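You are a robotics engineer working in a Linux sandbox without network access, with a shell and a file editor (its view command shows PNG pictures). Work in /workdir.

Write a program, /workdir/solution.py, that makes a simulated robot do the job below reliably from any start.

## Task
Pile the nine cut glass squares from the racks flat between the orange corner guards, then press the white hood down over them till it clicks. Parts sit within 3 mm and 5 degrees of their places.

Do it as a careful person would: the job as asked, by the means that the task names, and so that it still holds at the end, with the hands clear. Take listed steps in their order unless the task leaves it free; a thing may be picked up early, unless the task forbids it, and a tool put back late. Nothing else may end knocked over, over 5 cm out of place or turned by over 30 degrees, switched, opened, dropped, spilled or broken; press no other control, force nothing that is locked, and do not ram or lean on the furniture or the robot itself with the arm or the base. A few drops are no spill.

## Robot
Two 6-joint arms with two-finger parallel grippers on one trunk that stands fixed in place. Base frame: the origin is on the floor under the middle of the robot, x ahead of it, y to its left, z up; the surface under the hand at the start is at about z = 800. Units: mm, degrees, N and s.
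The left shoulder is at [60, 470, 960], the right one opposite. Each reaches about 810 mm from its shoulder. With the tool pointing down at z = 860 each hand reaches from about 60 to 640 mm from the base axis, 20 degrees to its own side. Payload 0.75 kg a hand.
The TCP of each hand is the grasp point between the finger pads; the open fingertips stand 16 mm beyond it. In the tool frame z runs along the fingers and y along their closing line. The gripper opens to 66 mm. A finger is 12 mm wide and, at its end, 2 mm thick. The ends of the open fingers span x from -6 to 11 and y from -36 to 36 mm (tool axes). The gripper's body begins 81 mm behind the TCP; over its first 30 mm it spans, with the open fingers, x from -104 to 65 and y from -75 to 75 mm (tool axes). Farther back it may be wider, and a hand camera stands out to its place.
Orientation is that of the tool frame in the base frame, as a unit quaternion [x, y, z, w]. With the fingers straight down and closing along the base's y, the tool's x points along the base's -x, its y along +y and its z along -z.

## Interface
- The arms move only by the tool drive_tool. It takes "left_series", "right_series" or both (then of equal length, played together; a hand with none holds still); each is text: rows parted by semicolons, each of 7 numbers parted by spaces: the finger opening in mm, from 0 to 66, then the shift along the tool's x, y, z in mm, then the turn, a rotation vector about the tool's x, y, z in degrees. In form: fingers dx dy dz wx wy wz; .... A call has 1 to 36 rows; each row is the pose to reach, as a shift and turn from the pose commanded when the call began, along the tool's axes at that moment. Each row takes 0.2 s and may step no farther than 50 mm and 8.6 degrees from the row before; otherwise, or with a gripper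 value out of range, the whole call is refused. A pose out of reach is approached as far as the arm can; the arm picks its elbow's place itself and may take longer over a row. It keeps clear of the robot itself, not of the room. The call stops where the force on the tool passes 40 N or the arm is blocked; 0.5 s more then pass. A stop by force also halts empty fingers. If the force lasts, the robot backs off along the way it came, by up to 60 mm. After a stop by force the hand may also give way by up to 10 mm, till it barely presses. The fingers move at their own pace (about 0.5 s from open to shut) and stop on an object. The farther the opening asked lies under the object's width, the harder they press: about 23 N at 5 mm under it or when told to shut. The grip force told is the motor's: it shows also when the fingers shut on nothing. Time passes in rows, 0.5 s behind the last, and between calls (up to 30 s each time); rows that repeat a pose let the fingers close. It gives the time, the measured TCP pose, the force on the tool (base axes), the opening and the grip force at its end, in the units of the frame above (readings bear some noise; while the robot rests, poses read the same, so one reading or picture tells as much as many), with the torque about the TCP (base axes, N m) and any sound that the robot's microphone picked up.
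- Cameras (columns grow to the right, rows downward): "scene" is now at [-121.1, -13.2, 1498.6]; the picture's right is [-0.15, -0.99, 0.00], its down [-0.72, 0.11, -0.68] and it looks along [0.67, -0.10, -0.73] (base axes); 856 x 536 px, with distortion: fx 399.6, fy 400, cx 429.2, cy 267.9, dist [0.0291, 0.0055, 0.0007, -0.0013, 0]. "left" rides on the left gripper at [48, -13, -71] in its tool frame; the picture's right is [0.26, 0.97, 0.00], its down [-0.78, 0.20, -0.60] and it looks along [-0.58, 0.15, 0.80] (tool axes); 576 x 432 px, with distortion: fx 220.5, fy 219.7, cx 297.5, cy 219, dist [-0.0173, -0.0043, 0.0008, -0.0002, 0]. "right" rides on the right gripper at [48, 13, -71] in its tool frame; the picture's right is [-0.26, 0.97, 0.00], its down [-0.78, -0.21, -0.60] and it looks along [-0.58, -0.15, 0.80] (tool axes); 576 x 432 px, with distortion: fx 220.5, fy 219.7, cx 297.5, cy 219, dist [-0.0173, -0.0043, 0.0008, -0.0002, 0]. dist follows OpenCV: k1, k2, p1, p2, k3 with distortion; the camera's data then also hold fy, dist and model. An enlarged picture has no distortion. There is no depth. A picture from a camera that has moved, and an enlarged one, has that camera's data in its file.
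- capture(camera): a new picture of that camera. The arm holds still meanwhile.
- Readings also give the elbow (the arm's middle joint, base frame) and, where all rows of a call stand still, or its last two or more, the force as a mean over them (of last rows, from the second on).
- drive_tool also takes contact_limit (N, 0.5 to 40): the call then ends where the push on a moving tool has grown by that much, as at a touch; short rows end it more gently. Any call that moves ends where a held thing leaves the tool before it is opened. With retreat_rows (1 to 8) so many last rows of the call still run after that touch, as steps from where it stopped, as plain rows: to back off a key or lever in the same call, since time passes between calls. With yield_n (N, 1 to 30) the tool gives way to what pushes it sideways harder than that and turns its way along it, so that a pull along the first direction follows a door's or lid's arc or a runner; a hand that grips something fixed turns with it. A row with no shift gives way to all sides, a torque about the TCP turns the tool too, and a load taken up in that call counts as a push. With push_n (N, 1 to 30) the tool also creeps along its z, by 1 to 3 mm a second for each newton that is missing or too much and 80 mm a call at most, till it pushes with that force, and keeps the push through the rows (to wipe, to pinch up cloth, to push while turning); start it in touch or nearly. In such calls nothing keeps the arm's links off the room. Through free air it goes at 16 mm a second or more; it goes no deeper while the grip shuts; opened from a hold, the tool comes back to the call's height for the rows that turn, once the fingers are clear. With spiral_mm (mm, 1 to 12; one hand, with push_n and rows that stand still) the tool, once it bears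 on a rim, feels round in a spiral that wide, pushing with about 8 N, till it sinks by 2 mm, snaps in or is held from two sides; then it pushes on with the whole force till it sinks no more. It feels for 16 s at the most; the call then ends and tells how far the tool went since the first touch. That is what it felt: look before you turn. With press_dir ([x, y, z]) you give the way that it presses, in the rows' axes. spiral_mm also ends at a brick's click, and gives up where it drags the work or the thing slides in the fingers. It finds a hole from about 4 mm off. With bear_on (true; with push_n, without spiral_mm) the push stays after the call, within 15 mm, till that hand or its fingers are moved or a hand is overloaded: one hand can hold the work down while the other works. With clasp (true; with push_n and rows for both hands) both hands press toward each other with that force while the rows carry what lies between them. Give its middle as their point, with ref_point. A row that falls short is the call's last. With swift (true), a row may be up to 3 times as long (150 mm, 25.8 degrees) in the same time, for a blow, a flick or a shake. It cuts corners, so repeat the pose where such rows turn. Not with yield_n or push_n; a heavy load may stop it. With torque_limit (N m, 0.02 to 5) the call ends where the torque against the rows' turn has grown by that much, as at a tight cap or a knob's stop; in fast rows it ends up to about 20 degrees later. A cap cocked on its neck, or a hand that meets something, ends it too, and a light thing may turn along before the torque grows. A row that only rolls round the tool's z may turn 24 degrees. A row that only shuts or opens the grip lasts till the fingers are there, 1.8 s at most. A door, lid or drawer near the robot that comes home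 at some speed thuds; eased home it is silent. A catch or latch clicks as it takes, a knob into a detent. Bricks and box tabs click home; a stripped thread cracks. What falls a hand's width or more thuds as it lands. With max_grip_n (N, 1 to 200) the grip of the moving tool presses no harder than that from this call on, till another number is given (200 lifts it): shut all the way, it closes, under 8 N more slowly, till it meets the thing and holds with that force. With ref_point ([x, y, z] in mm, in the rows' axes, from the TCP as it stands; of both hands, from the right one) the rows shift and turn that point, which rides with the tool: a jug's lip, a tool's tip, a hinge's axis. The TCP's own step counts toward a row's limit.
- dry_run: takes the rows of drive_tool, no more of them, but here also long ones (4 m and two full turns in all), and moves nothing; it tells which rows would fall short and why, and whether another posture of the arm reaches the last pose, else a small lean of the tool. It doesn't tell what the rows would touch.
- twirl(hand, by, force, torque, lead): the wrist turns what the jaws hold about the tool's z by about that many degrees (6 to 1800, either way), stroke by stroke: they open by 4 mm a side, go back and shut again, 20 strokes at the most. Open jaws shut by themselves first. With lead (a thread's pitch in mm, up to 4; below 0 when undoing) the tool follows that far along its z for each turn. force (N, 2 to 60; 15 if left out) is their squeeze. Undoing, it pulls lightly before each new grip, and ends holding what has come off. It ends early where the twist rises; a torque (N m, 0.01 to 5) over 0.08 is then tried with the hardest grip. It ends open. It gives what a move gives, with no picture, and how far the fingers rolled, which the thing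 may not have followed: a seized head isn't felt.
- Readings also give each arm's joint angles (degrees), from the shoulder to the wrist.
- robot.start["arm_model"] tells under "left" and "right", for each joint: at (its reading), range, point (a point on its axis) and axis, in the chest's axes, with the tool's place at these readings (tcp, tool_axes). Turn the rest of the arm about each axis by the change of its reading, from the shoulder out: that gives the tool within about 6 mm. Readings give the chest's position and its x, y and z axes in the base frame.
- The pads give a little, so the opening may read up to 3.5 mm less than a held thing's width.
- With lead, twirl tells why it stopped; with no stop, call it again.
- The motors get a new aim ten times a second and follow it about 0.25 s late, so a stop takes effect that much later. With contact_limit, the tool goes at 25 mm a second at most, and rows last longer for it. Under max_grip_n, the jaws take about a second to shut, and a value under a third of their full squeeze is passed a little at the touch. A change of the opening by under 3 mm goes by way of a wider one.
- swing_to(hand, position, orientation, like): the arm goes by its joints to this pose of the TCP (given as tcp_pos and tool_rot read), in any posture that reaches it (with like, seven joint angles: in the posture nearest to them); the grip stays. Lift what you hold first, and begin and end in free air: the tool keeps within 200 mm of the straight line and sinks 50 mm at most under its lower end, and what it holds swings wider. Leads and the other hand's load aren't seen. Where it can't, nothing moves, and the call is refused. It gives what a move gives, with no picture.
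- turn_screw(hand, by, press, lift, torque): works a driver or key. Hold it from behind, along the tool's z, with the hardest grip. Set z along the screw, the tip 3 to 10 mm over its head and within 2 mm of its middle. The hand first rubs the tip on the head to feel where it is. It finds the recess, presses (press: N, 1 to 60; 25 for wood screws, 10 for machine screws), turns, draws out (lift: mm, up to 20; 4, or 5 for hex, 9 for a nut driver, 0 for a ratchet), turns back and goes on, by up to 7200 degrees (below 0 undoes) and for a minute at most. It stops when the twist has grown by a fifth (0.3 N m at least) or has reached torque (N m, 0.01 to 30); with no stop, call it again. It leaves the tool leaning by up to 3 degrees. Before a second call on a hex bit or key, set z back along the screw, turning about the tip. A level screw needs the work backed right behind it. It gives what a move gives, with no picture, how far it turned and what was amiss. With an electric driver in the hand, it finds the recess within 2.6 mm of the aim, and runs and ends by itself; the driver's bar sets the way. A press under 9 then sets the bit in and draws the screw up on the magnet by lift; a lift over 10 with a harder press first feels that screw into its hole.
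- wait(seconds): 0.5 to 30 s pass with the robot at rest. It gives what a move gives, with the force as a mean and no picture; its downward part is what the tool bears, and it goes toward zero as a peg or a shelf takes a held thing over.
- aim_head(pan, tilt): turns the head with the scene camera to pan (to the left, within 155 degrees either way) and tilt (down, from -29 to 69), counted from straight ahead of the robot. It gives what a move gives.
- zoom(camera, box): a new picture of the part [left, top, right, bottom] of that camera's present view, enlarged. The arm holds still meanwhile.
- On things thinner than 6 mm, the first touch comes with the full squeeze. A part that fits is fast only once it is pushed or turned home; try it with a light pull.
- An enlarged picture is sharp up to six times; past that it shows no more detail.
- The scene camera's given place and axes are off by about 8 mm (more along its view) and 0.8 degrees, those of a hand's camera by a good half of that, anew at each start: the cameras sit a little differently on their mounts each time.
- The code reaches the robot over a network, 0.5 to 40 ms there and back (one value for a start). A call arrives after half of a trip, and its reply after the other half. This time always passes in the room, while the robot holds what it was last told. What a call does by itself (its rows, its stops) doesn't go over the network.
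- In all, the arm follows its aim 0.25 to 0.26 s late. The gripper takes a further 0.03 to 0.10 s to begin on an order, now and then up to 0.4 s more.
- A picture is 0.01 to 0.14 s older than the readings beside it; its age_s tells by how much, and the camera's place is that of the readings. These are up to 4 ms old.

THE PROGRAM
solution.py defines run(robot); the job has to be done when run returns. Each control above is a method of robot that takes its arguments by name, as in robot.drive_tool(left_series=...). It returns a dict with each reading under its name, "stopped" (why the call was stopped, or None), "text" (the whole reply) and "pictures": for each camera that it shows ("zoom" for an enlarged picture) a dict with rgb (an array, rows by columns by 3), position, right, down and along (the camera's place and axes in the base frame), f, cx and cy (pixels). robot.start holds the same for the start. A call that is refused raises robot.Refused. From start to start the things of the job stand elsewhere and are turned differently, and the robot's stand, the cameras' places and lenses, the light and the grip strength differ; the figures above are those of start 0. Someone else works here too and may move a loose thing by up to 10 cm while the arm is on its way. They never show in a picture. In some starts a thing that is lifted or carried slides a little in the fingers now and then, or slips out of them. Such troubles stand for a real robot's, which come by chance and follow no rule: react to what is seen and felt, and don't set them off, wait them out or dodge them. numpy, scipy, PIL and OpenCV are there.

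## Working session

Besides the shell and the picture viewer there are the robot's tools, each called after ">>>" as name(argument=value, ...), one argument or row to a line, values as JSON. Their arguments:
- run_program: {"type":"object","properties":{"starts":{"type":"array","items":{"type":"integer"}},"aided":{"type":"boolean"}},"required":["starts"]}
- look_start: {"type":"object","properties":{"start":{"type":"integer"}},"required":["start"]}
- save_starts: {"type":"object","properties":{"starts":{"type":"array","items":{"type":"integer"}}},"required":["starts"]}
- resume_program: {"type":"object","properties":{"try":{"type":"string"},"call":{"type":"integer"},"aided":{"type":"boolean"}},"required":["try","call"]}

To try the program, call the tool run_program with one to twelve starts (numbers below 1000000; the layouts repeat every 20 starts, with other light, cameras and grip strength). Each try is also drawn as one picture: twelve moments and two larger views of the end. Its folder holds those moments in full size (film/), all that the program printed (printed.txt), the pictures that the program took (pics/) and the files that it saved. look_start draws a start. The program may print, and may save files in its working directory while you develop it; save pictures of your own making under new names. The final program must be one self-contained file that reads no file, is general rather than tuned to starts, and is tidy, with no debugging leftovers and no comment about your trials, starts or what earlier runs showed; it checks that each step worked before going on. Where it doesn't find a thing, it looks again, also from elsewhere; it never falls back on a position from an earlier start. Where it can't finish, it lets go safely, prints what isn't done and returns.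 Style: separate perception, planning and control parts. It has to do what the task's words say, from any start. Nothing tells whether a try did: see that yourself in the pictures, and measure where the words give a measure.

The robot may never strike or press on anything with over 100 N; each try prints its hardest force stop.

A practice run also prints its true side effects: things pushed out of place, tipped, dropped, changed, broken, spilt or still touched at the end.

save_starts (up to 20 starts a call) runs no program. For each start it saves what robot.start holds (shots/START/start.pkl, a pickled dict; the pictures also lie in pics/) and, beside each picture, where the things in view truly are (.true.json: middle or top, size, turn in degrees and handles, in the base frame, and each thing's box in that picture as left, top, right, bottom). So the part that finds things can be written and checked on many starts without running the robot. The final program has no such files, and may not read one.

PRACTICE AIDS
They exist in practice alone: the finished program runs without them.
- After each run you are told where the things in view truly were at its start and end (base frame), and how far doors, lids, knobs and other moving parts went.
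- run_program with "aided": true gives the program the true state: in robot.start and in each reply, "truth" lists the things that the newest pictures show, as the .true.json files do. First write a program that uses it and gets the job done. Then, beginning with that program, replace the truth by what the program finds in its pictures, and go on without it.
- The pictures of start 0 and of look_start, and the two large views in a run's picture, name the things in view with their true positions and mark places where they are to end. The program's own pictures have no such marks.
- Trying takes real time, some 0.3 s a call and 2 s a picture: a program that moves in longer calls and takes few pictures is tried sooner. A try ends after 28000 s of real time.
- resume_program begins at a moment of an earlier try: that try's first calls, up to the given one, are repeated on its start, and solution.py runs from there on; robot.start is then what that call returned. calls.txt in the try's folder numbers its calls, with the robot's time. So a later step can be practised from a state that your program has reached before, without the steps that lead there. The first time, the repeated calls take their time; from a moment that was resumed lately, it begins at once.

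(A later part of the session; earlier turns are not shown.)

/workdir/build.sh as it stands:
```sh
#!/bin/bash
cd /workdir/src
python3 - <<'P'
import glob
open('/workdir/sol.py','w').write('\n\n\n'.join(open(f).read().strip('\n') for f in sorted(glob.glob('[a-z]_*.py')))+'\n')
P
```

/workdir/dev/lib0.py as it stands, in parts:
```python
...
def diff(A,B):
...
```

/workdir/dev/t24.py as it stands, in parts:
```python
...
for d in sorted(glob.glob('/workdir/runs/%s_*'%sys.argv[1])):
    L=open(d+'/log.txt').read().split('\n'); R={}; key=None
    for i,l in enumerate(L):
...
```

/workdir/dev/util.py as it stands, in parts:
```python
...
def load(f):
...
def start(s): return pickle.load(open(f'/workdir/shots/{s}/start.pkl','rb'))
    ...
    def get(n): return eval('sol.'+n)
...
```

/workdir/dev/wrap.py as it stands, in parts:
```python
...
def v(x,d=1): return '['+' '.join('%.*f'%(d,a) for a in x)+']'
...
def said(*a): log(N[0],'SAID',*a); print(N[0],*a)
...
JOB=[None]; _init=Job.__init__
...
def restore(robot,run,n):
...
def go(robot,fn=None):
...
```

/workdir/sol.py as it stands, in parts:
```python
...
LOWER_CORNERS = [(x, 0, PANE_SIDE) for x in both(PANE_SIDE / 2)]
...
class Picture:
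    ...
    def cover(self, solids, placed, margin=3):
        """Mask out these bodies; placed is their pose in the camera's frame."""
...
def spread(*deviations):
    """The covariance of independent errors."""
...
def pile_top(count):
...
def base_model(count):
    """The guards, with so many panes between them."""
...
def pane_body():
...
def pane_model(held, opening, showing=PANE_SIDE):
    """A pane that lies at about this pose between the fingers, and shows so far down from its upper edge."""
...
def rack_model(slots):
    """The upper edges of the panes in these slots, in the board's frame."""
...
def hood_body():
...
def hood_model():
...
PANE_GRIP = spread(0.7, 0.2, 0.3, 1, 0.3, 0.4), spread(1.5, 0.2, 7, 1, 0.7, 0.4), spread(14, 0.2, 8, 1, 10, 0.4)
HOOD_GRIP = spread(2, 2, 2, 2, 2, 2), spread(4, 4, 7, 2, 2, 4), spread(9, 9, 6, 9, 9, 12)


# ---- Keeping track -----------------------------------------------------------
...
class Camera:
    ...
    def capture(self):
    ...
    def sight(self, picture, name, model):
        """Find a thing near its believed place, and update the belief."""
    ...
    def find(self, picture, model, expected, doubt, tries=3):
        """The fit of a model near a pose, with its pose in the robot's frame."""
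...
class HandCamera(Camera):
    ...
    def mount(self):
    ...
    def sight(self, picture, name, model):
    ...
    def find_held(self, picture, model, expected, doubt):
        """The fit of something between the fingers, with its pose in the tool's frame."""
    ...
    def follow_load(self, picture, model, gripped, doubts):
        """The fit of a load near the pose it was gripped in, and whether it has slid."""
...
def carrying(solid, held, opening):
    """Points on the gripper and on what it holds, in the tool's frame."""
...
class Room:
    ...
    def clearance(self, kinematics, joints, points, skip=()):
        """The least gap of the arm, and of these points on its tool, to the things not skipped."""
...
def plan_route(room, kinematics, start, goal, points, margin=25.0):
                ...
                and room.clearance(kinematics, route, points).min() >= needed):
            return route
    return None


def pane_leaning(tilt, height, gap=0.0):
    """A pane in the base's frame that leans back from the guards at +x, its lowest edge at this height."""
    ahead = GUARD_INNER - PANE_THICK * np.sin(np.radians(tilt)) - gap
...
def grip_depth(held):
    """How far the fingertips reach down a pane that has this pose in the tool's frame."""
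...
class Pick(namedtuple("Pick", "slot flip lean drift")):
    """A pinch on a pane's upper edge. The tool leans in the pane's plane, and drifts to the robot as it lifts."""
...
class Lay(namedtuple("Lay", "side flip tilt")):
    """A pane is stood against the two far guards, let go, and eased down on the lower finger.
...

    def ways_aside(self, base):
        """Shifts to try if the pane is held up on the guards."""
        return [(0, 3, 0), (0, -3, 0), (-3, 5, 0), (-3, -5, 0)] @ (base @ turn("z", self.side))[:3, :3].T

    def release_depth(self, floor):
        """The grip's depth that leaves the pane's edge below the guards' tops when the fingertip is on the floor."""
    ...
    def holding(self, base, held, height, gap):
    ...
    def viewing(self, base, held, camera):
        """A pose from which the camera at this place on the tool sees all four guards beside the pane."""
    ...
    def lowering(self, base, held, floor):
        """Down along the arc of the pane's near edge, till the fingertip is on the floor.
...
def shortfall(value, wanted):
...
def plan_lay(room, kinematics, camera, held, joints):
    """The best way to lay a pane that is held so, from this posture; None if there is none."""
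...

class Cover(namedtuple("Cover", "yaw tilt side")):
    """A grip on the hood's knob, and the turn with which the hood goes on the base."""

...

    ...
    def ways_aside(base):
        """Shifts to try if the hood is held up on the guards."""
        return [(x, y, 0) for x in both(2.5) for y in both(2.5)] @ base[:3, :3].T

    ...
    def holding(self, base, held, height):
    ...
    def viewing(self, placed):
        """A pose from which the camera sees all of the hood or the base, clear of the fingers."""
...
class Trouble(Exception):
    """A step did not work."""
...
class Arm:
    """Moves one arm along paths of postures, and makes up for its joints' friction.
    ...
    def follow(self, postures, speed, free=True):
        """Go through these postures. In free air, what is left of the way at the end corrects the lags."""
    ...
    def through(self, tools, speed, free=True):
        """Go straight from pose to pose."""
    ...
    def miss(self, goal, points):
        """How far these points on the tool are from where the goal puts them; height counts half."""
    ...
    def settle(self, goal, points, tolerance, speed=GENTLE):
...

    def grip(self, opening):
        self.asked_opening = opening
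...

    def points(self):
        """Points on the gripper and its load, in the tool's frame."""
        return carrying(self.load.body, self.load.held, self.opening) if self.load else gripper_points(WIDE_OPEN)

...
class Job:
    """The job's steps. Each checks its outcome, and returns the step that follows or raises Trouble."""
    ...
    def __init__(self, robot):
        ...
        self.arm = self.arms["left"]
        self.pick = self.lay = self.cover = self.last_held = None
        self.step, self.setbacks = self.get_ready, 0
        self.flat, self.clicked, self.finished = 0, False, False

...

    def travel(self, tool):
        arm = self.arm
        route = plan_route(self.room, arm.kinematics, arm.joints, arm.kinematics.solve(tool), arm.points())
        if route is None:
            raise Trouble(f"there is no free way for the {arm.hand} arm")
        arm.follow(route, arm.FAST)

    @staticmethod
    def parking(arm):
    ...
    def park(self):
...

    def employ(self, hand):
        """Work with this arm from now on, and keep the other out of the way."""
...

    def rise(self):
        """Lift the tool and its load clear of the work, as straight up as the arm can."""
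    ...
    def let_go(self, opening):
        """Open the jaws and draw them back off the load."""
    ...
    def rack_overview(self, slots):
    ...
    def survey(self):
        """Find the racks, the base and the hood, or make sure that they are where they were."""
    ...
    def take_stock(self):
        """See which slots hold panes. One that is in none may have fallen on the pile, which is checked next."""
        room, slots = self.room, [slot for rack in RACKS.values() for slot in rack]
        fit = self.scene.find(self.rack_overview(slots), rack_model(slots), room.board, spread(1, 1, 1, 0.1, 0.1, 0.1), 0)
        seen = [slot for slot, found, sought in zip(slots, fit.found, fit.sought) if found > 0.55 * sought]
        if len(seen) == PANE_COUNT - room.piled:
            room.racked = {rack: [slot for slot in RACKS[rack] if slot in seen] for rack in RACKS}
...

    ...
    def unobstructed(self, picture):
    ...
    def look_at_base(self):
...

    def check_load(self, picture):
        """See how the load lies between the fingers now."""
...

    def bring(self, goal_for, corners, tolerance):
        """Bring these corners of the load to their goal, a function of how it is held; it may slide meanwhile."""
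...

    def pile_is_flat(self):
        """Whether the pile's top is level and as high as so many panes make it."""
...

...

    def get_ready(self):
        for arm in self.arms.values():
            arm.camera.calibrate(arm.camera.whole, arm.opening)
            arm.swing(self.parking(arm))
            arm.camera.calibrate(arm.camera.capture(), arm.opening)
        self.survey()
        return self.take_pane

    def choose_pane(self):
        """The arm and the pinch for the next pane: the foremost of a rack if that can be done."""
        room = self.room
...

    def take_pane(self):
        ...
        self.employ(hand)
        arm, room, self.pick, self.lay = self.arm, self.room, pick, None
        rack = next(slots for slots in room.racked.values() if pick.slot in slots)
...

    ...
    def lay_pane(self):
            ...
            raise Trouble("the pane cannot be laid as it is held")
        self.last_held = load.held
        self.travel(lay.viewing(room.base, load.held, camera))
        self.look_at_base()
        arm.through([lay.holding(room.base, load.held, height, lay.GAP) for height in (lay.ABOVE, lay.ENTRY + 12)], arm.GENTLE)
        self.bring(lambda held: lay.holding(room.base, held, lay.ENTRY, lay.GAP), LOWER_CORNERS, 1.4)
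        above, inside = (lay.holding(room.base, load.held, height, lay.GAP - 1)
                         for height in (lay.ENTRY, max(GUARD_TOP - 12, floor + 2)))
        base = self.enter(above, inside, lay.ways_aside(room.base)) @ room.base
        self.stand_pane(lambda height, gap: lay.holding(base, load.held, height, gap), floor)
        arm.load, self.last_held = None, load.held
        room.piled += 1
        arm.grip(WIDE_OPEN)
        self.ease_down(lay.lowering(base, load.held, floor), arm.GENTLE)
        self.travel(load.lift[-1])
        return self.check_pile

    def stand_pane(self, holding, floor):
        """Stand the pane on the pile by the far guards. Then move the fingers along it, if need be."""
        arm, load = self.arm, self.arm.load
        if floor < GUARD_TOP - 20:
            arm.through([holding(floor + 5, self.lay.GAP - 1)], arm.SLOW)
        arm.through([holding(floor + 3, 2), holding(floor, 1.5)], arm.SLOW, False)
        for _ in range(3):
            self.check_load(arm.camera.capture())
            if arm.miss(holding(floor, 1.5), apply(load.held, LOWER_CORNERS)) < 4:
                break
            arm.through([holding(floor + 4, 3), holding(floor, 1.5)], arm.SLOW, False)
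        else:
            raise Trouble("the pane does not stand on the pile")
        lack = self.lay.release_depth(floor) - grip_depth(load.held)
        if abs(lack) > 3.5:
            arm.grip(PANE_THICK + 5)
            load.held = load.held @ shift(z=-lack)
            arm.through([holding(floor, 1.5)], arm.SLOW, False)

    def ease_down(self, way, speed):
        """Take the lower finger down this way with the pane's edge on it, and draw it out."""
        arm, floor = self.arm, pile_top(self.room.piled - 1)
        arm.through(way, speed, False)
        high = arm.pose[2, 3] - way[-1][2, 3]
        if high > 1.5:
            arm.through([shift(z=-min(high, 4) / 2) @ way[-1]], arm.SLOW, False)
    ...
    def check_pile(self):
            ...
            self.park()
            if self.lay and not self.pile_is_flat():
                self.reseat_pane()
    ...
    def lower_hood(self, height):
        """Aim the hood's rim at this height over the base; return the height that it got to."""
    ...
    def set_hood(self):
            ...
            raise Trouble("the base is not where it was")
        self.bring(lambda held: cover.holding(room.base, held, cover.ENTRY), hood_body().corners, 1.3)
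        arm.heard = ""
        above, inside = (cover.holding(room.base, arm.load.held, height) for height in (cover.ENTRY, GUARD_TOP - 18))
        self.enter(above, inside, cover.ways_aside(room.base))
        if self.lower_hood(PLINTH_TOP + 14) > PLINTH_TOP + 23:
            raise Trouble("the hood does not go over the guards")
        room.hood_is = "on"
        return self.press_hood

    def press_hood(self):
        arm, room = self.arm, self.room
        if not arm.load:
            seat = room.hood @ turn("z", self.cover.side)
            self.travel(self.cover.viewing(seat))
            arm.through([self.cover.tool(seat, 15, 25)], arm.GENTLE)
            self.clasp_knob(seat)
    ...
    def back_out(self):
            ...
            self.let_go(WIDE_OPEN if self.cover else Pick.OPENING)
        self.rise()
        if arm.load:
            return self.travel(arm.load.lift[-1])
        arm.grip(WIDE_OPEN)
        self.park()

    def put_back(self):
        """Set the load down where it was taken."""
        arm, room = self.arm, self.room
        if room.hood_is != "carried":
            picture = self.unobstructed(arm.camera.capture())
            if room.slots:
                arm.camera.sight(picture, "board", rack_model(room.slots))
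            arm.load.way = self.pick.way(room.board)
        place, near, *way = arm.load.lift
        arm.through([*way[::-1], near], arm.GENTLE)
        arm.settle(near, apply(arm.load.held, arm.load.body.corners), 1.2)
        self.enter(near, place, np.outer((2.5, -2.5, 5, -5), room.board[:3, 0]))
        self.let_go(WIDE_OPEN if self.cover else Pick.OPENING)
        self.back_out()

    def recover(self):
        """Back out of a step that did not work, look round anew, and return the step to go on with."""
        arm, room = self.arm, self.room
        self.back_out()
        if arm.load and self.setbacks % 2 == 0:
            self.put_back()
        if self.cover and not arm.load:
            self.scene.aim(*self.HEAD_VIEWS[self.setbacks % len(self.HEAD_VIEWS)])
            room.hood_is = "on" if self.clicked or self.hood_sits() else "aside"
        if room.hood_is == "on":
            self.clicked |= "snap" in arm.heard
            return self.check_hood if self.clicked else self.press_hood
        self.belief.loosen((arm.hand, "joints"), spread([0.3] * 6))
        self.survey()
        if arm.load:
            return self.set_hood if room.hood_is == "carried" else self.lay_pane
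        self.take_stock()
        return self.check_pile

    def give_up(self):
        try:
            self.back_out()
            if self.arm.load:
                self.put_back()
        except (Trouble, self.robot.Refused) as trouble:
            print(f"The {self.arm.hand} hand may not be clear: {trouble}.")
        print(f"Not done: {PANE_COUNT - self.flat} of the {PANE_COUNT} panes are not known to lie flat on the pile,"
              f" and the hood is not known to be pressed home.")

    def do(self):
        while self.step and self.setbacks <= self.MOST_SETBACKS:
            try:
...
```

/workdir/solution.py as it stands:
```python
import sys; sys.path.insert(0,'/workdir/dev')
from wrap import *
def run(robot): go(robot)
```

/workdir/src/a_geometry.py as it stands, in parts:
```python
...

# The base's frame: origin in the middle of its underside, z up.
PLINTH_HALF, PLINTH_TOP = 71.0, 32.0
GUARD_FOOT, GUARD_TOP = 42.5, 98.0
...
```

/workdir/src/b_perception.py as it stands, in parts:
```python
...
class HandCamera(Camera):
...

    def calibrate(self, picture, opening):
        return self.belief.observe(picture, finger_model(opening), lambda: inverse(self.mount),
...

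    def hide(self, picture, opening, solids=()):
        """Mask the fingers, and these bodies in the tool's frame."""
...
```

```bash
cd /workdir && ls runs/026_start49/state* runs/026_start42/state*lay* runs/026_start46/state*lay* | xargs -n1 basename | tr '\n' ' '; cat dev/exp_pinch.py | head -20; cat > dev/exp_aside.py <<'P'
import sys; sys.path.insert(0,'/workdir/dev')
from wrap import *
def probe(robot,run,n,ys):
    job=restore(robot,run,n); arm,room,load=job.arm,job.room,job.arm.load
    camera,floor=arm.camera.mount[:3,3],pile_top(room.piled)
    lay=job.lay=plan_lay(room,arm.kinematics,camera,load.held,arm.joints)
    job.travel(lay.viewing(room.base,load.held,camera)); job.look_at_base()
    arm.through([lay.holding(room.base,load.held,h,lay.GAP) for h in(lay.ABOVE,lay.ENTRY+12)],arm.GENTLE)
    job.bring(lambda held:lay.holding(room.base,held,lay.ENTRY,lay.GAP),LOWER_CORNERS,1.4)
    R=(room.base@turn('z',lay.side))[:3,:3]; held=load.held
    for y in ys:
        a=shift(*(R@(0,y,0))); H=lambda h:a@lay.holding(room.base,held,h,lay.GAP-1)
        arm.through([H(lay.ENTRY+6)],arm.SLOW,False); arm.settle(H(lay.ENTRY),apply(held,LOWER_CORNERS),1.2)
        m0,f0=(np.array(arm.reply[arm.hand+k]) for k in('_moment','_contact_force'))
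        arm.through([H(86)],arm.SLOW,False)
        m1,f1=(np.array(arm.reply[arm.hand+k]) for k in('_moment','_contact_force'))
        off=R.T@(arm.pose[:3,3]-H(86)[:3,3]); rot=R.T@Rotation.from_matrix(arm.pose[:3,:3]@H(86)[:3,:3].T).as_rotvec(degrees=True)
        lever=apply(arm.pose@held,(0,0,109))-arm.pose[:3,3]
        fit=arm.camera.find_held(arm.camera.capture(),pane_model(held,arm.opening),held,spread(.5,.2,.5,1,3,.4))
        print('y',y,'off',v(off),'rot',v(rot),'dF',v(R.T@(f1-f0)),'dM',v(R.T@(m1-m0),2),'Mx at edge %.2f'%(R.T@(m1-m0-np.cross(lever/1000,f1-f0)))[0],'fit',v(fit.step),'%.2f'%fit.support)
        arm.through([H(lay.ENTRY+6)],arm.SLOW,False)
def run(robot):
    t=robot.start['time']; import json
    run,n,ys=json.load(open('/workdir/dev/exp.json'))
    go(robot,lambda r:probe(r,run,n,ys))
P
cp dev/exp_aside.py solution.py; echo '["026_start49",179,[-3,-6,-9,-12,0,3]]' > dev/exp.json; sed -n 176,182p runs/026_start49/calls.txt | cut -c1-150
```

```text
state_020_lay_pane.pkl state_050_lay_pane.pkl state_081_lay_pane.pkl state_117_lay_pane.pkl state_144_lay_pane.pkl state_171_lay_pane.pkl state_207_lay_pane.pkl state_236_lay_pane.pkl state_265_lay_pane.pkl state_020_lay_pane.pkl state_050_lay_pane.pkl state_079_lay_pane.pkl state_109_lay_pane.pkl state_136_lay_pane.pkl state_165_lay_pane.pkl state_196_lay_pane.pkl state_223_lay_pane.pkl state_249_lay_pane.pkl state_009_take_pane.pkl state_020_lay_pane.pkl state_036_check_pile.pkl state_038_take_pane.pkl state_047_lay_pane.pkl state_066_check_pile.pkl state_068_take_pane.pkl state_077_lay_pane.pkl state_099_check_pile.pkl state_101_take_pane.pkl state_113_lay_pane.pkl state_130_check_pile.pkl state_132_take_pane.pkl state_141_lay_pane.pkl state_164_check_pile.pkl state_166_take_pane.pkl state_179_lay_pane.pkl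 import sys; sys.path.insert(0,'/workdir/dev')
from wrap import *
def f(r):
    job=restore(r,RUN,CALL); job.step=job.take_pane
    for k in range(12): job.step=job.step()
def run(robot): go(robot,f)
RUN,CALL='022_start27',122
176 367.9 s capture
177 369.3 s drive_tool
178 369.3 s capture
179 374.4 s drive_tool
180 380.4 s drive_tool
181 380.4 s capture
182 381.9 s zoom
```

>>> resume_program(
  try="026_start49",
  call=179,
  aided=true,
)

```text
start 49: the program ran to its end; ended at 386 s after 6 calls; force stops 0; side effects: pile square6 is still touched; picture: runs/029_start49/film.png
truly, at the start (base frame, mm): square packing base middle [570.0, 162.0, 858.0], turned 26.0 degrees; cut glass square middle [406.0, 339.0, 871.0], turned -92.0 degrees; cut glass square middle [442.0, 338.0, 871.0], turned -92.0 degrees; cut glass square middle [478.0, 337.0, 871.0], turned -92.0 degrees; cut glass square middle [514.0, 336.0, 871.0], turned -92.0 degrees; cut glass square middle [550.0, 334.0, 871.0], turned -92.0 degrees; cut glass square middle [586.0, 333.0, 871.0], turned -92.0 degrees; cut glass square middle [366.0, -60.0, 871.0], turned -92.0 degrees; cut glass square middle [402.0, -61.0, 871.0], turned -92.0 degrees; cut glass square middle [438.0, -62.0, 871.0], turned -92.0 degrees; white packing hood middle [553.0, -31.0, 855.0], turned 163.0 degrees; single glass square middle [358.0, -467.0, 802.0], turned -83.0 degrees; first square of the left glass strip middle [606.0, -638.0, 802.0], turned -90.0 degrees; first square of the middle glass strip middle [606.0, -748.0, 802.0], turned -90.0 degrees; packing board middle [489.0, 136.0, 818.0], turned -92.0 degrees; first square of the single glass strip middle [352.0, -297.0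, 802.0], turned -91.0 degrees
truly, at the end (base frame, mm): square packing base middle [560.0, 160.0, 858.0], turned 23.0 degrees; cut glass square middle [560.0, 160.0, 856.0], turned -67.0 degrees; cut glass square middle [559.0, 161.0, 861.0], turned -67.0 degrees; cut glass square middle [557.0, 163.0, 889.0], turned -72.0 degrees; cut glass square middle [556.0, 163.0, 895.0], turned -75.0 degrees; cut glass square middle [658.0, 166.0, 851.0], turned 3.0 degrees; cut glass square middle [586.0, 333.0, 871.0], turned -92.0 degrees; cut glass square middle [507.0, 78.0, 1047.0], turned 20.0 degrees; cut glass square middle [402.0, -61.0, 871.0], turned -92.0 degrees; cut glass square middle [438.0, -62.0, 871.0], turned -92.0 degrees; white packing hood middle [553.0, -31.0, 855.0], turned 163.0 degrees; packing board middle [489.0, 136.0, 818.0], turned -92.0 degrees; leaflet middle [780.0, 39.0, 933.0], turned -91.0 degrees; single glass square middle [358.0, -467.0, 802.0], turned -83.0 degrees; top square of the stack middle [725.0, 366.0, 973.0], turned -89.0 degrees; stacked glass square middle [727.0, 365.0, 968.0], turned -90.0 degrees
crashed Trouble('the base is not where it was')
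```

```bash
cd /workdir && echo '["026_start46",20,[0,5,-5,8,-8,11,-11]]' > dev/exp.json
```

```text
(no output)
```

>>> resume_program(
  try="026_start46",
  call=20,
  aided=true,
)

```text
start 46: the program ran to its end; ended at 125 s after 46 calls; force stops 0; side effects: pile square0 is still touched; picture: runs/030_start46/film.png
truly, at the start (base frame, mm): square packing base middle [409.0, -43.0, 858.0], turned 16.0 degrees; cut glass square middle [282.0, 183.0, 871.0], turned -90.0 degrees; cut glass square middle [318.0, 183.0, 871.0], turned -90.0 degrees; cut glass square middle [354.0, 184.0, 871.0], turned -90.0 degrees; cut glass square middle [390.0, 184.0, 871.0], turned -90.0 degrees; cut glass square middle [426.0, 184.0, 871.0], turned -90.0 degrees; cut glass square middle [462.0, 185.0, 871.0], turned -90.0 degrees; cut glass square middle [260.0, -217.0, 871.0], turned -90.0 degrees; cut glass square middle [296.0, -217.0, 871.0], turned -90.0 degrees; cut glass square middle [332.0, -217.0, 871.0], turned -90.0 degrees; white packing hood middle [451.0, -211.0, 855.0], turned -90.0 degrees; packing board middle [374.0, -16.0, 818.0], turned -90.0 degrees; first square of the single glass strip middle [252.0, -397.0, 802.0], turned -91.0 degrees; top square of the stack middle [625.0, 265.0, 973.0], turned -89.0 degrees; stacked glass square middle [624.0, 267.0, 963.0], turned -90.0 degrees; stacked glass square middle [627.0, 265.0, 968.0], turned -90.0 degrees
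truly, at the end (base frame, mm): square packing base middle [409.0, -43.0, 858.0], turned 16.0 degrees; cut glass square middle [401.0, -68.0, 971.0], turned -165.0 degrees; cut glass square middle [318.0, 183.0, 871.0], turned -90.0 degrees; cut glass square middle [354.0, 184.0, 871.0], turned -90.0 degrees; cut glass square middle [390.0, 184.0, 871.0], turned -90.0 degrees; cut glass square middle [426.0, 184.0, 871.0], turned -90.0 degrees; cut glass square middle [462.0, 185.0, 871.0], turned -90.0 degrees; cut glass square middle [260.0, -217.0, 871.0], turned -90.0 degrees; cut glass square middle [296.0, -217.0, 871.0], turned -90.0 degrees; cut glass square middle [332.0, -217.0, 871.0], turned -90.0 degrees; white packing hood middle [451.0, -211.0, 855.0], turned -90.0 degrees; packing board middle [374.0, -16.0, 818.0], turned -90.0 degrees; leaflet middle [694.0, -111.0, 933.0], turned -91.0 degrees; single glass square middle [258.0, -567.0, 802.0], turned -83.0 degrees; first square of the single glass strip middle [252.0, -397.0, 802.0], turned -91.0 degrees; second square of the single glass strip middle [361.0, -399.0, 802.0], turned -91.0 degrees
y 0 off [0.8 0.1 -0.9] rot [0.1 0.2 0.0] dF [-1.5 -0.7 -0.3] dM [0.01 -0.11 -0.04] Mx at edge 0.08 fit [0.1 0.1 -0.0 0.0 -0.0 -0.1] 0.96
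y 5 off [1.6 0.3 7.8] rot [0.5 -0.8 -0.2] dF [-8.1 -0.4 -1.4] dM [0.50 -0.62 -0.07] Mx at edge 0.53 fit [0.0 -0.0 0.1 -1.9 3.1 0.6] 0.84
y -5 off [-0.4 1.2 0.3] rot [0.0 0.1 0.1] dF [-16.8 -3.7 -4.2] dM [0.31 -0.41 0.00] Mx at edge 0.66 fit [0.1 0.1 -0.0 -0.2 1.4 0.0] 0.96
y 8 off [2.2 0.5 7.8] rot [0.7 -0.9 -0.3] dF [7.5 3.0 8.9] dM [0.27 0.03 0.01] Mx at edge -0.03 fit [0.0 0.0 0.0 -1.5 2.0 0.6] 0.90
y -8 off [-0.0 5.8 7.5] rot [0.2 -1.1 1.0] dF [13.0 4.7 9.5] dM [-0.24 0.07 0.16] Mx at edge -0.69 fit [0.0 -0.0 0.0 -1.3 -2.6 -0.7] 0.88
y 11 off [2.7 1.0 9.6] rot [0.8 -1.2 -0.4] dF [2.9 0.2 7.4] dM [0.29 -0.16 0.07] Mx at edge 0.25 fit [0.1 0.0 0.1 -1.6 1.7 0.3] 0.89
y -11 off [0.3 4.0 6.3] rot [0.2 -0.9 0.9] dF [-3.4 -0.1 -0.0] dM [0.11 -0.46 0.10] Mx at edge 0.11 fit [-0.0 -0.0 0.0 -1.1 -3.9 -0.6] 0.85
```

```bash
cd /workdir && git init -q 2>/dev/null; cp -r src /tmp/src_026; python3 - <<'P'
def edit(p,*pairs):
    s=open(p).read()
    for a,b in pairs:
        assert s.count(a)==1,(p,a,s.count(a)); s=s.replace(a,b)
    open(p,'w').write(s)
def between(p,a,b,new):
    s=open(p).read(); i=s.index(a); j=s.index(b,i); open(p,'w').write(s[:i]+new+s[j:])
B='src/b_perception.py'
between(B,'    def calibrate(self, picture, opening):','    def hide(self, picture, opening, solids=()):','''    def calibrate(self, shots):
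        """Learn the camera's place from pictures of the fingers, each with the jaws' opening. Tell whether they showed.

        One picture can be fitted in several ways; only the true place suits the others as well.
        """
        searches = [Search(picture, finger_model(opening), inverse(self.given), spread(5, 5, 5, 0.3, 0.3, 0.3))
                    for picture, opening in shots]
        grid = itertools.product(np.linspace(-12, 12, 7), np.linspace(-12, 12, 7), np.linspace(-12, 12, 5), [0], [0], [0])
        guesses = sorted((searches[0].refine(np.array(step)) for step in grid), key=lambda fit: -fit.support)
        best = max(guesses[:40], key=lambda fit: sum(search.refine(fit.step, (3, 3)).support for search in searches))
        self.belief.put((self.name, "mount"), np.r_[inverse(best.pose @ self.given)[:3, 3], 0, 0, 0],
                        spread(1.5, 1.5, 1.5, 0.45, 0.45, 0.45))
        fits = [self.belief.observe(picture, finger_model(opening), lambda: inverse(self.mount),
                                    spread(0.3, 0.3, 0.4, 0.2, 0.2, 0.2)) for picture, opening in shots]
        return all(fit.clear for fit in fits)

''')
P
rm -rf .git; ./build.sh; cd dev; cat > t30.py <<'P'
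from util import *
import re
cv2.setNumThreads(1)
class R:
    def __init__(s,st): s.start=st
for run in sorted(glob.glob('/workdir/runs/026_*'))[int(sys.argv[1])::2]:
    n=int(run.split('start')[1]); st=dict(start(n%20)); L=open(run+'/log.txt').read()
    for h in('left','right'):
        P=sorted(glob.glob(run+'/pics/*_%s.png'%h)); 
        def raw(f):
            d=json.load(open(f.replace('.png','.json'))); d['rgb']=cv2.imread(f)[:,:,::-1].copy(); return d
        st0=start(n%20); given0=inverse(tool_reading(st0,h))@Picture(st0['pictures'][h]).pose
        B=Belief(); C=HandCamera(R(st0),B,h)
        shots=[(load(P[1]),66),(load(P[0]),66)]
        if len(P)>5: shots.append((load(P[4]),24))
        t=time.time(); ok=C.calibrate(shots); old=re.search(r"\('%s', 'mount'\) (.*)"%h,L).group(1)
        sup=[Search(p,finger_model(o),inverse(C.mount),spread([.1]*6)).refine(np.zeros(6),(3,3)).support for p,o in shots]
        print(n,h,ok,B[h,'mount'].round(1),'old',old,np.round(sup,2),'%.0fs'%(time.time()-t),flush=True)
P
export OMP_NUM_THREADS=1 OPENBLAS_NUM_THREADS=1; python3 t30.py 0 > /tmp/a & python3 t30.py 1 > /tmp/b; wait; cat /tmp/a /tmp/b
```

```text
27 left True [-1.1 -0.3  2.9  0.4 -0.1 -0.1] old [0.9 -1.8 2.3 0.3 -0.5 -0.3] [0.98 0.99 0.89] 8s
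27 right True [-2.   3.6 -3.   0.1  0.1 -0. ] old [-1.8 2.8 -3.7 0.1 -0.0 -0.0] [0.97 0.94 0.8 ] 8s
42 left True [ 2.5 -2.6  2.7  0.5 -0.1 -0.1] old [1.9 -2.0 2.5 0.3 0.2 -0.2] [0.99 0.99 0.95] 9s
42 right True [-2.1  2.5  7.4 -0.1  0.1  0.3] old [-1.5 2.5 7.3 -0.2 0.0 0.3] [0.98 0.97 0.96] 9s
46 left True [ 4.9  5.2 -9.8  0.1  0.1 -0.2] old [3.6 5.0 -12.4 0.1 0.4 -0.2] [1.   0.98 0.92] 8s
46 right True [ 3.4  1.9  2.3  0.2  0.3 -0.1] old [3.5 2.3 2.0 0.4 0.1 -0.1] [0.96 0.99 0.84] 6s
49 left True [ 1.1  0.3 14.1 -0.1  0.1 -0.3] old [1.6 -0.8 13.0 -0.1 0.4 -0.2] [0.99 0.99 0.92] 5s
49 right True [-0.8  2.1  1.6  0.  -0.1  0.5] old [-0.5 1.2 0.4 0.1 -0.2 0.5] [0.95 0.94] 6s
51 left True [-1.5  4.6  3.9  0.3 -0.2 -0.3] old [0.7 4.2 3.7 0.2 -0.7 -0.4] [1.   0.99 0.96] 6s
51 right True [ 0.5 -1.3  3.8  0.4  0.3  0.1] old [1.2 -1.6 2.9 0.4 0.0 0.0] [0.98 0.96 0.88] 5s
57 left True [ 1.8 -1.1 -1.7  0.4  0.1 -0.3] old [1.4 -1.6 -1.3 0.2 0.5 -0.3] [0.99 0.98 0.93] 6s
57 right True [ 1.8 -2.3 -2.9 -0.3  0.2  0.1] old [2.9 -2.6 -2.7 -0.7 -0.2 -0.0] [0.94 0.88 0.82] 6s
39 left True [ 6.8 -3.4  1.6  0.5  0.  -0.3] old [5.4 -3.1 2.1 0.4 0.3 -0.2] [1.   0.99 0.98] 9s
39 right True [ 0.3  0.8 -3.1  0.1  0.3  0.1] old [1.0 1.9 -2.8 0.2 -0.0 0.1] [0.96 0.96 0.81] 7s
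43 left True [ 2.1  4.  -7.4  0.1 -0.1 -0.3] old [2.8 3.6 -7.4 0.2 0.0 -0.2] [1.   1.   0.97] 9s
43 right True [ 0.9  0.  -3.6  0.   0.1 -0.2] old [1.5 -0.2 -3.6 0.0 0.1 -0.2] [0.94 0.96] 8s
48 left True [ 1.1 -0.7  2.9 -0.2 -0.2 -0.1] old [1.8 0.3 3.3 0.0 0.1 -0.2] [0.99 0.98 0.98] 9s
48 right True [-4.5  3.7 -3.6 -0.1  0.2  0.3] old [-3.3 2.6 -3.7 -0.4 -0.1 0.3] [0.88 0.86 0.97] 7s
50 left True [ 0.3  2.7 -4.4  0.1 -0.2 -0.1] old [-0.2 3.1 -3.1 0.2 -0.1 -0.1] [0.99 0.99 0.95] 6s
50 right True [ 2.8  0.2 -1.9  0.   0.2  0.1] old [3.3 1.4 -1.7 0.1 -0.0 -0.0] [0.96 0.94 0.92] 7s
54 left True [-2.   2.7  2.6  0.3 -0.1 -0.3] old [-1.1 1.6 5.8 0.2 0.1 -0.5] [0.98 0.99 0.96] 5s
54 right True [-1.9  3.5 -6.9  0.1  0.2  0.1] old [2.1 -1.7 3.7 -0.1 -0.5 0.8] [0.95 0.99 0.94] 5s
58 left True [-2.  -1.8 -2.4  0.2 -0.3 -0.1] old [-2.7 -2.6 -2.5 -0.1 0.5 0.1] [1.  1.  0.9] 6s
58 right True [-2.1 -0.   3.5 -0.1  0.2  0.3] old [-1.8 -0.9 2.8 -0.1 0.1 0.3] [0.98 0.96 0.97] 5s
```

```bash
cd /workdir && cat > dev/ed.py <<'P'
def edit(p,*pairs):
    s=open(p).read()
    for a,b in pairs:
        assert s.count(a)==1,(p,a,s.count(a)); s=s.replace(a,b)
    open(p,'w').write(s)
def between(p,a,b,new):
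    s=open(p).read(); i=s.index(a); j=s.index(b,i); open(p,'w').write(s[:i]+new+s[j:])
A,B,C,D=('/workdir/src/'+n for n in('a_geometry.py','b_perception.py','c_planning.py','d_control.py'))
P
cd dev && python3 - <<'P'
from ed import *
edit(B,('''HOOD_GRIP = spread(2, 2, 2, 2, 2, 2), spread(4, 4, 7, 2, 2, 4), spread(9, 9, 6, 9, 9, 12)
''','''HOOD_GRIP = spread(2, 2, 2, 2, 2, 2), spread(4, 4, 7, 2, 2, 4), spread(9, 9, 6, 9, 9, 12)
KNOCK = spread(0, 0, 0.4, 0, 3, 0)      # what a knock on one corner adds to a pane's
'''))
# planning
edit(C,('''    def ways_aside(self, base):
        """Shifts to try if the pane is held up on the guards."""
        return [(0, 3, 0), (0, -3, 0), (-3, 5, 0), (-3, -5, 0)] @ (base @ turn("z", self.side))[:3, :3].T

''','''    def across(self, base):
        """The direction of the pane's lower edge."""
        return (base @ turn("z", self.side))[:3, 1]

'''),
('''        """Shifts to try if the hood is held up on the guards."""
        return [(x, y, 0) for x in both(2.5) for y in both(2.5)] @ base[:3, :3].T''',
'''        """Shifts to try in turn, till the hood is not held up on the guards."""
        return [(0, 0, 0), *itertools.product(both(2.5), both(2.5), [0])] @ base[:3, :3].T'''),
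('''class Cover(namedtuple''','''def plan_return(room, kinematics, held, joints):
    """The best way into a free slot for a pane that is held so, from this posture; None if there is none."""
    points, plans = carrying(pane_body(), held, PANE_THICK), []
    for slot, flip, drift in itertools.product(set(ALL_SLOTS) - set(room.slots), (0, 180), (0, 70)):
        pick = Pick(slot, flip, 0, drift)
        way = kinematics.solve(pick.way(room.board) @ inverse(held))
        slack = kinematics.slack(way).min()
        if slack > 2 and np.abs(np.diff(way, axis=0)).max() < 60 and room.clearance(kinematics, way, points, ["rack"]).min() > 6:
            plans.append((2 * shortfall(slack, 16) + drift / 35 + np.abs(way[-1] - joints).max() / 40, pick))
    return min(plans)[1] if plans else None


class Cover(namedtuple'''))
edit(A,('''
# The base's frame''','''ALL_SLOTS = RACKS["left"] + RACKS["right"]

# The base's frame'''))
# control
edit(D,('''    def grip(self, opening):''','''    def sink(self, goal):
        """Go slowly down to a pose; return how far above it the tool is held up."""
        self.through([goal], self.SLOW, False)
        return self.pose[2, 3] - goal[2, 3]

    def grip(self, opening):'''),
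('''        room, slots = self.room, [slot for rack in RACKS.values() for slot in rack]
        fit = self.scene.find(self.rack_overview(slots), rack_model(slots), room.board, spread(1, 1, 1, 0.1, 0.1, 0.1), 0)
        seen = [slot for slot, found, sought in zip(slots, fit.found, fit.sought) if found > 0.55 * sought]
''','''        room, picture = self.room, self.rack_overview(ALL_SLOTS)
        fit = self.scene.find(picture, rack_model(ALL_SLOTS), room.board, spread(1, 1, 1, 0.1, 0.1, 0.1), 0)
        seen = [slot for slot, found, sought in zip(ALL_SLOTS, fit.found, fit.sought) if found > 0.55 * sought]
'''))
between(D,'    def check_load(self, picture):','    def pile_is_flat(self):','''    def check_load(self, picture, knocked=False):
        """See how the load lies between the fingers now."""
        arm, load = self.arm, self.arm.load
        if self.room.hood_is == "carried":
            picture, model, doubts = arm.camera.hide(picture, arm.opening), hood_model(), HOOD_GRIP
        else:
            model, doubts = pane_model(load.held, arm.opening), [doubt + knocked * KNOCK for doubt in PANE_GRIP]
        fit, slid = arm.camera.follow_load(picture, model, load.gripped, doubts)
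        if arm.opening < 1.5 or not fit.clear:
            raise Trouble("the load does not show between the fingers")
        load.held, load.gripped = fit.pose, fit.pose if slid or knocked else load.gripped

    def bring(self, goal, corners, tolerance):
        """Bring these corners of the load over the guards. goal() is asked anew, for the load may slide meanwhile."""
        arm = self.arm
        for _ in range(4):
            arm.settle(goal(), apply(arm.load.held, corners), tolerance)
            picture = arm.camera.capture()
            self.check_load(picture)
            if arm.camera.sight(self.unobstructed(picture), "base", base_model(self.room.piled)).contrary:
                raise Trouble("the base is not where it was")
            if arm.miss(goal(), apply(arm.load.held, corners)) < tolerance + 0.8:
                return
        raise Trouble("the load cannot be brought in line with the guards")

''')
between(D,'    def get_ready(self):','    def choose_pane(self):','''    def get_ready(self):
        for arm in self.arms.values():
            if not arm.swing(self.parking(arm)):
                raise Trouble(f"the {arm.hand} arm does not get out of the way")
            arm.calibrate_camera()
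        self.survey()
        self.ready = True
        return self.take_pane

''')
edit(D,('''    def points(self):
        """Points on the gripper and its load''','''    def calibrate_camera(self):
        shots = [(self.camera.whole, self.opening)]
        for opening in (Pick.OPENING, WIDE_OPEN):
            self.grip(opening)
            shots.insert(0, (self.camera.capture(), self.opening))
        if not self.camera.calibrate(shots):
            raise Trouble(f"the fingers do not show in the {self.hand} camera")

    def points(self):
        """Points on the gripper and its load'''),
('''self.flat, self.clicked, self.finished = 0, False, False''','''self.ready, self.flat, self.clicked, self.finished = False, 0, False, False'''),
('''arm, room, self.pick, self.lay = self.arm, self.room, pick, None''','''arm, room, self.pick, self.lay, self.released = self.arm, self.room, pick, None, None'''),
('''self.pick = self.lay = self.cover = self.last_held = None''','''self.pick = self.lay = self.cover = None
        self.released = None        # the last pane's pose in the tool's frame, once it was let go on the pile'''))
between(D,'''        self.last_held = load.held
        self.travel(lay.viewing''','    def ease_down(self, way, speed):','''        self.travel(lay.viewing(room.base, load.held, camera))
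        self.look_at_base()
        arm.through([lay.holding(room.base, load.held, height, lay.GAP) for height in (lay.ABOVE, lay.ENTRY + 12)], arm.GENTLE)
        base = self.stand_pane(floor)
        arm.load, self.released = None, load.held
        room.piled += 1
        lack = lay.release_depth(floor) - grip_depth(load.held)
        if abs(lack) > 3.5:
            arm.grip(PANE_THICK + 5)
            self.released = load.held @ shift(z=-lack)
            arm.sink(lay.holding(base, self.released, floor, 1.5))
        arm.grip(WIDE_OPEN)
        self.ease_down(lay.lowering(base, self.released, floor), arm.GENTLE)
        self.step_aside(load.lift[-1])
        return self.check_pile

    def stand_pane(self, floor):
        """Stand the pane on the pile by the far guards; return the base's pose, shifted as the pane found it.

        A corner that is caught on a guard swings the pane toward that guard, so the next try is made to the other side.
        """
        arm, room, lay, load = self.arm, self.room, self.lay, self.arm.load
        across, aside = lay.across(room.base), np.eye(4)
        holding = lambda height, gap: lay.holding(aside @ room.base, load.held, height, gap)
        for _ in range(5):
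            self.bring(lambda: holding(lay.ENTRY, lay.GAP), LOWER_CORNERS, 1.4)
            above, held = holding(lay.ENTRY + 4, lay.GAP), load.held
            if self.lower_pane(holding, floor):
                return aside @ room.base
            self.check_load(arm.camera.capture(), knocked=True)
            swing = apply(arm.pose @ load.held, (0, 0, PANE_SIDE)) - apply(arm.pose @ held, (0, 0, PANE_SIDE))
            aside = shift(*across * np.copysign(3.5, -swing @ across)) @ aside
            arm.through([above], arm.SLOW, False)
            self.check_load(arm.camera.capture(), knocked=True)
        raise Trouble("the pane does not go down between the guards")

    def lower_pane(self, holding, floor):
        """Tell whether the pane gets past the guards' tops and stands on the pile."""
        arm, load, gap = self.arm, self.arm.load, self.lay.GAP - 1
        if arm.sink(holding(max(GUARD_TOP - 12, floor + 2), gap)) > 5:
            return False
        if floor < GUARD_TOP - 20:
            arm.through([holding(floor + 5, gap)], arm.SLOW)
        for _ in range(2):
            arm.through([holding(floor + 3, 2), holding(floor, 1.5)], arm.SLOW, False)
            self.check_load(arm.camera.capture())
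            corners = apply(load.held, LOWER_CORNERS)
            if apply(inverse(self.room.base) @ arm.pose, corners)[:, 2].max() > GUARD_TOP - 5:
                break
            if arm.miss(holding(floor, 1.5), corners) < 4:
                return True
        return False

''')
s=open(D).read().replace('self.last_held','self.released'); open(D,'w').write(s)
edit(D,('''            if self.lay and not self.pile_is_flat():''','''            if self.released is not None and self.setbacks < 3 and not self.pile_is_flat():'''),
('''    def employ(self, hand):''','''    def step_aside(self, tool):
        """Go to this pose if there is a way to it, or else park."""
        try:
            route = self.route(tool)
        except Trouble:
            return self.park()
        self.arm.follow(route, self.arm.FAST)

    def employ(self, hand):'''),
('''    def travel(self, tool):
        arm = self.arm
''','''    def route(self, tool):
        arm = self.arm
'''),
('''        arm.follow(route, arm.FAST)

    @staticmethod''','''        return route

    def travel(self, tool):
        self.arm.follow(self.route(tool), self.arm.FAST)

    @staticmethod'''))
between(D,'''        self.bring(lambda held: cover.holding''','''        if self.lower_hood(PLINTH_TOP + 14)''','''        arm.heard = ""
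        for way in cover.ways_aside(room.base):
            holding = lambda height: cover.holding(shift(*way) @ room.base, arm.load.held, height)
            self.bring(lambda: holding(cover.ENTRY), hood_body().corners, 1.3)
            if arm.sink(holding(GUARD_TOP - 18)) < 7:
                break
            arm.through([holding(cover.ENTRY + 4)], arm.SLOW, False)
        else:
            raise Trouble("the hood is held up on the guards")
''')
between(D,'''        self.rise()
        if arm.load:''','''    def recover(self):''','''        self.rise()
        if not arm.load:
            arm.grip(WIDE_OPEN)
        self.park()

    def put_back(self):
        """Set the load down: the hood where it was taken, or a pane in a free slot."""
        arm, room, load = self.arm, self.room, self.arm.load
        if room.hood_is == "carried":
            self.travel(load.lift[-1])
            arm.through(load.lift[-2::-1], arm.GENTLE, False)
            self.let_go(WIDE_OPEN)
        else:
            self.rack_pane()
        self.back_out()

    def rack_pane(self):
        arm, room, load = self.arm, self.room, self.arm.load
        pick = plan_return(room, arm.kinematics, load.held, arm.joints)
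        if pick is None:
            raise Trouble("the pane cannot be put back as it is held")
        load.way = pick.way(room.board)
        self.travel(load.lift[-1])
        for lower in (load.lift[2], load.lift[1]):
            picture = arm.camera.capture()
            self.check_load(picture)
            if room.slots:
                arm.camera.sight(self.unobstructed(picture), "board", rack_model(room.slots))
            arm.through([lower], arm.GENTLE)
        for way in np.outer((0, 1.5, -1.5, 3, -3, 4.5, -4.5), room.board[:3, 0]):
            inside, above = shift(*way) @ pick.way(room.board)[:2] @ inverse(load.held)
            arm.settle(above, apply(load.held, LOWER_CORNERS), 0.8)
            if arm.sink(shift(z=6) @ inside) < 6:
                arm.sink(inside)
                return self.let_go(pick.OPENING)
            arm.through([above], arm.SLOW, False)
        raise Trouble("the pane does not go into its slot")

''')
edit(D,('''        arm, room = self.arm, self.room
        self.back_out()
        if arm.load and self.setbacks % 2 == 0:''','''        arm, room = self.arm, self.room
        if not self.ready:
            return self.get_ready
        self.back_out()
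        if arm.load and self.setbacks % 2 == 0:'''))
between(D,'    def give_up(self):','    def do(self):','''    def give_up(self):
        try:
            if self.ready:
                self.back_out()
            if self.arm.load:
                self.put_back()
        except (Trouble, self.robot.Refused) as trouble:
            print(f"The {self.arm.hand} hand may not be clear: {trouble}.")
        print(f"Not done: {self.flat} of the {PANE_COUNT} panes were seen to lie flat on the pile,"
              f" and the hood is not known to be pressed home.")

''')
P
cd .. && ./build.sh && python3 -c "import sol" && grep -n "self.enter\|last_held" sol.py
```

```text
(no output)
```

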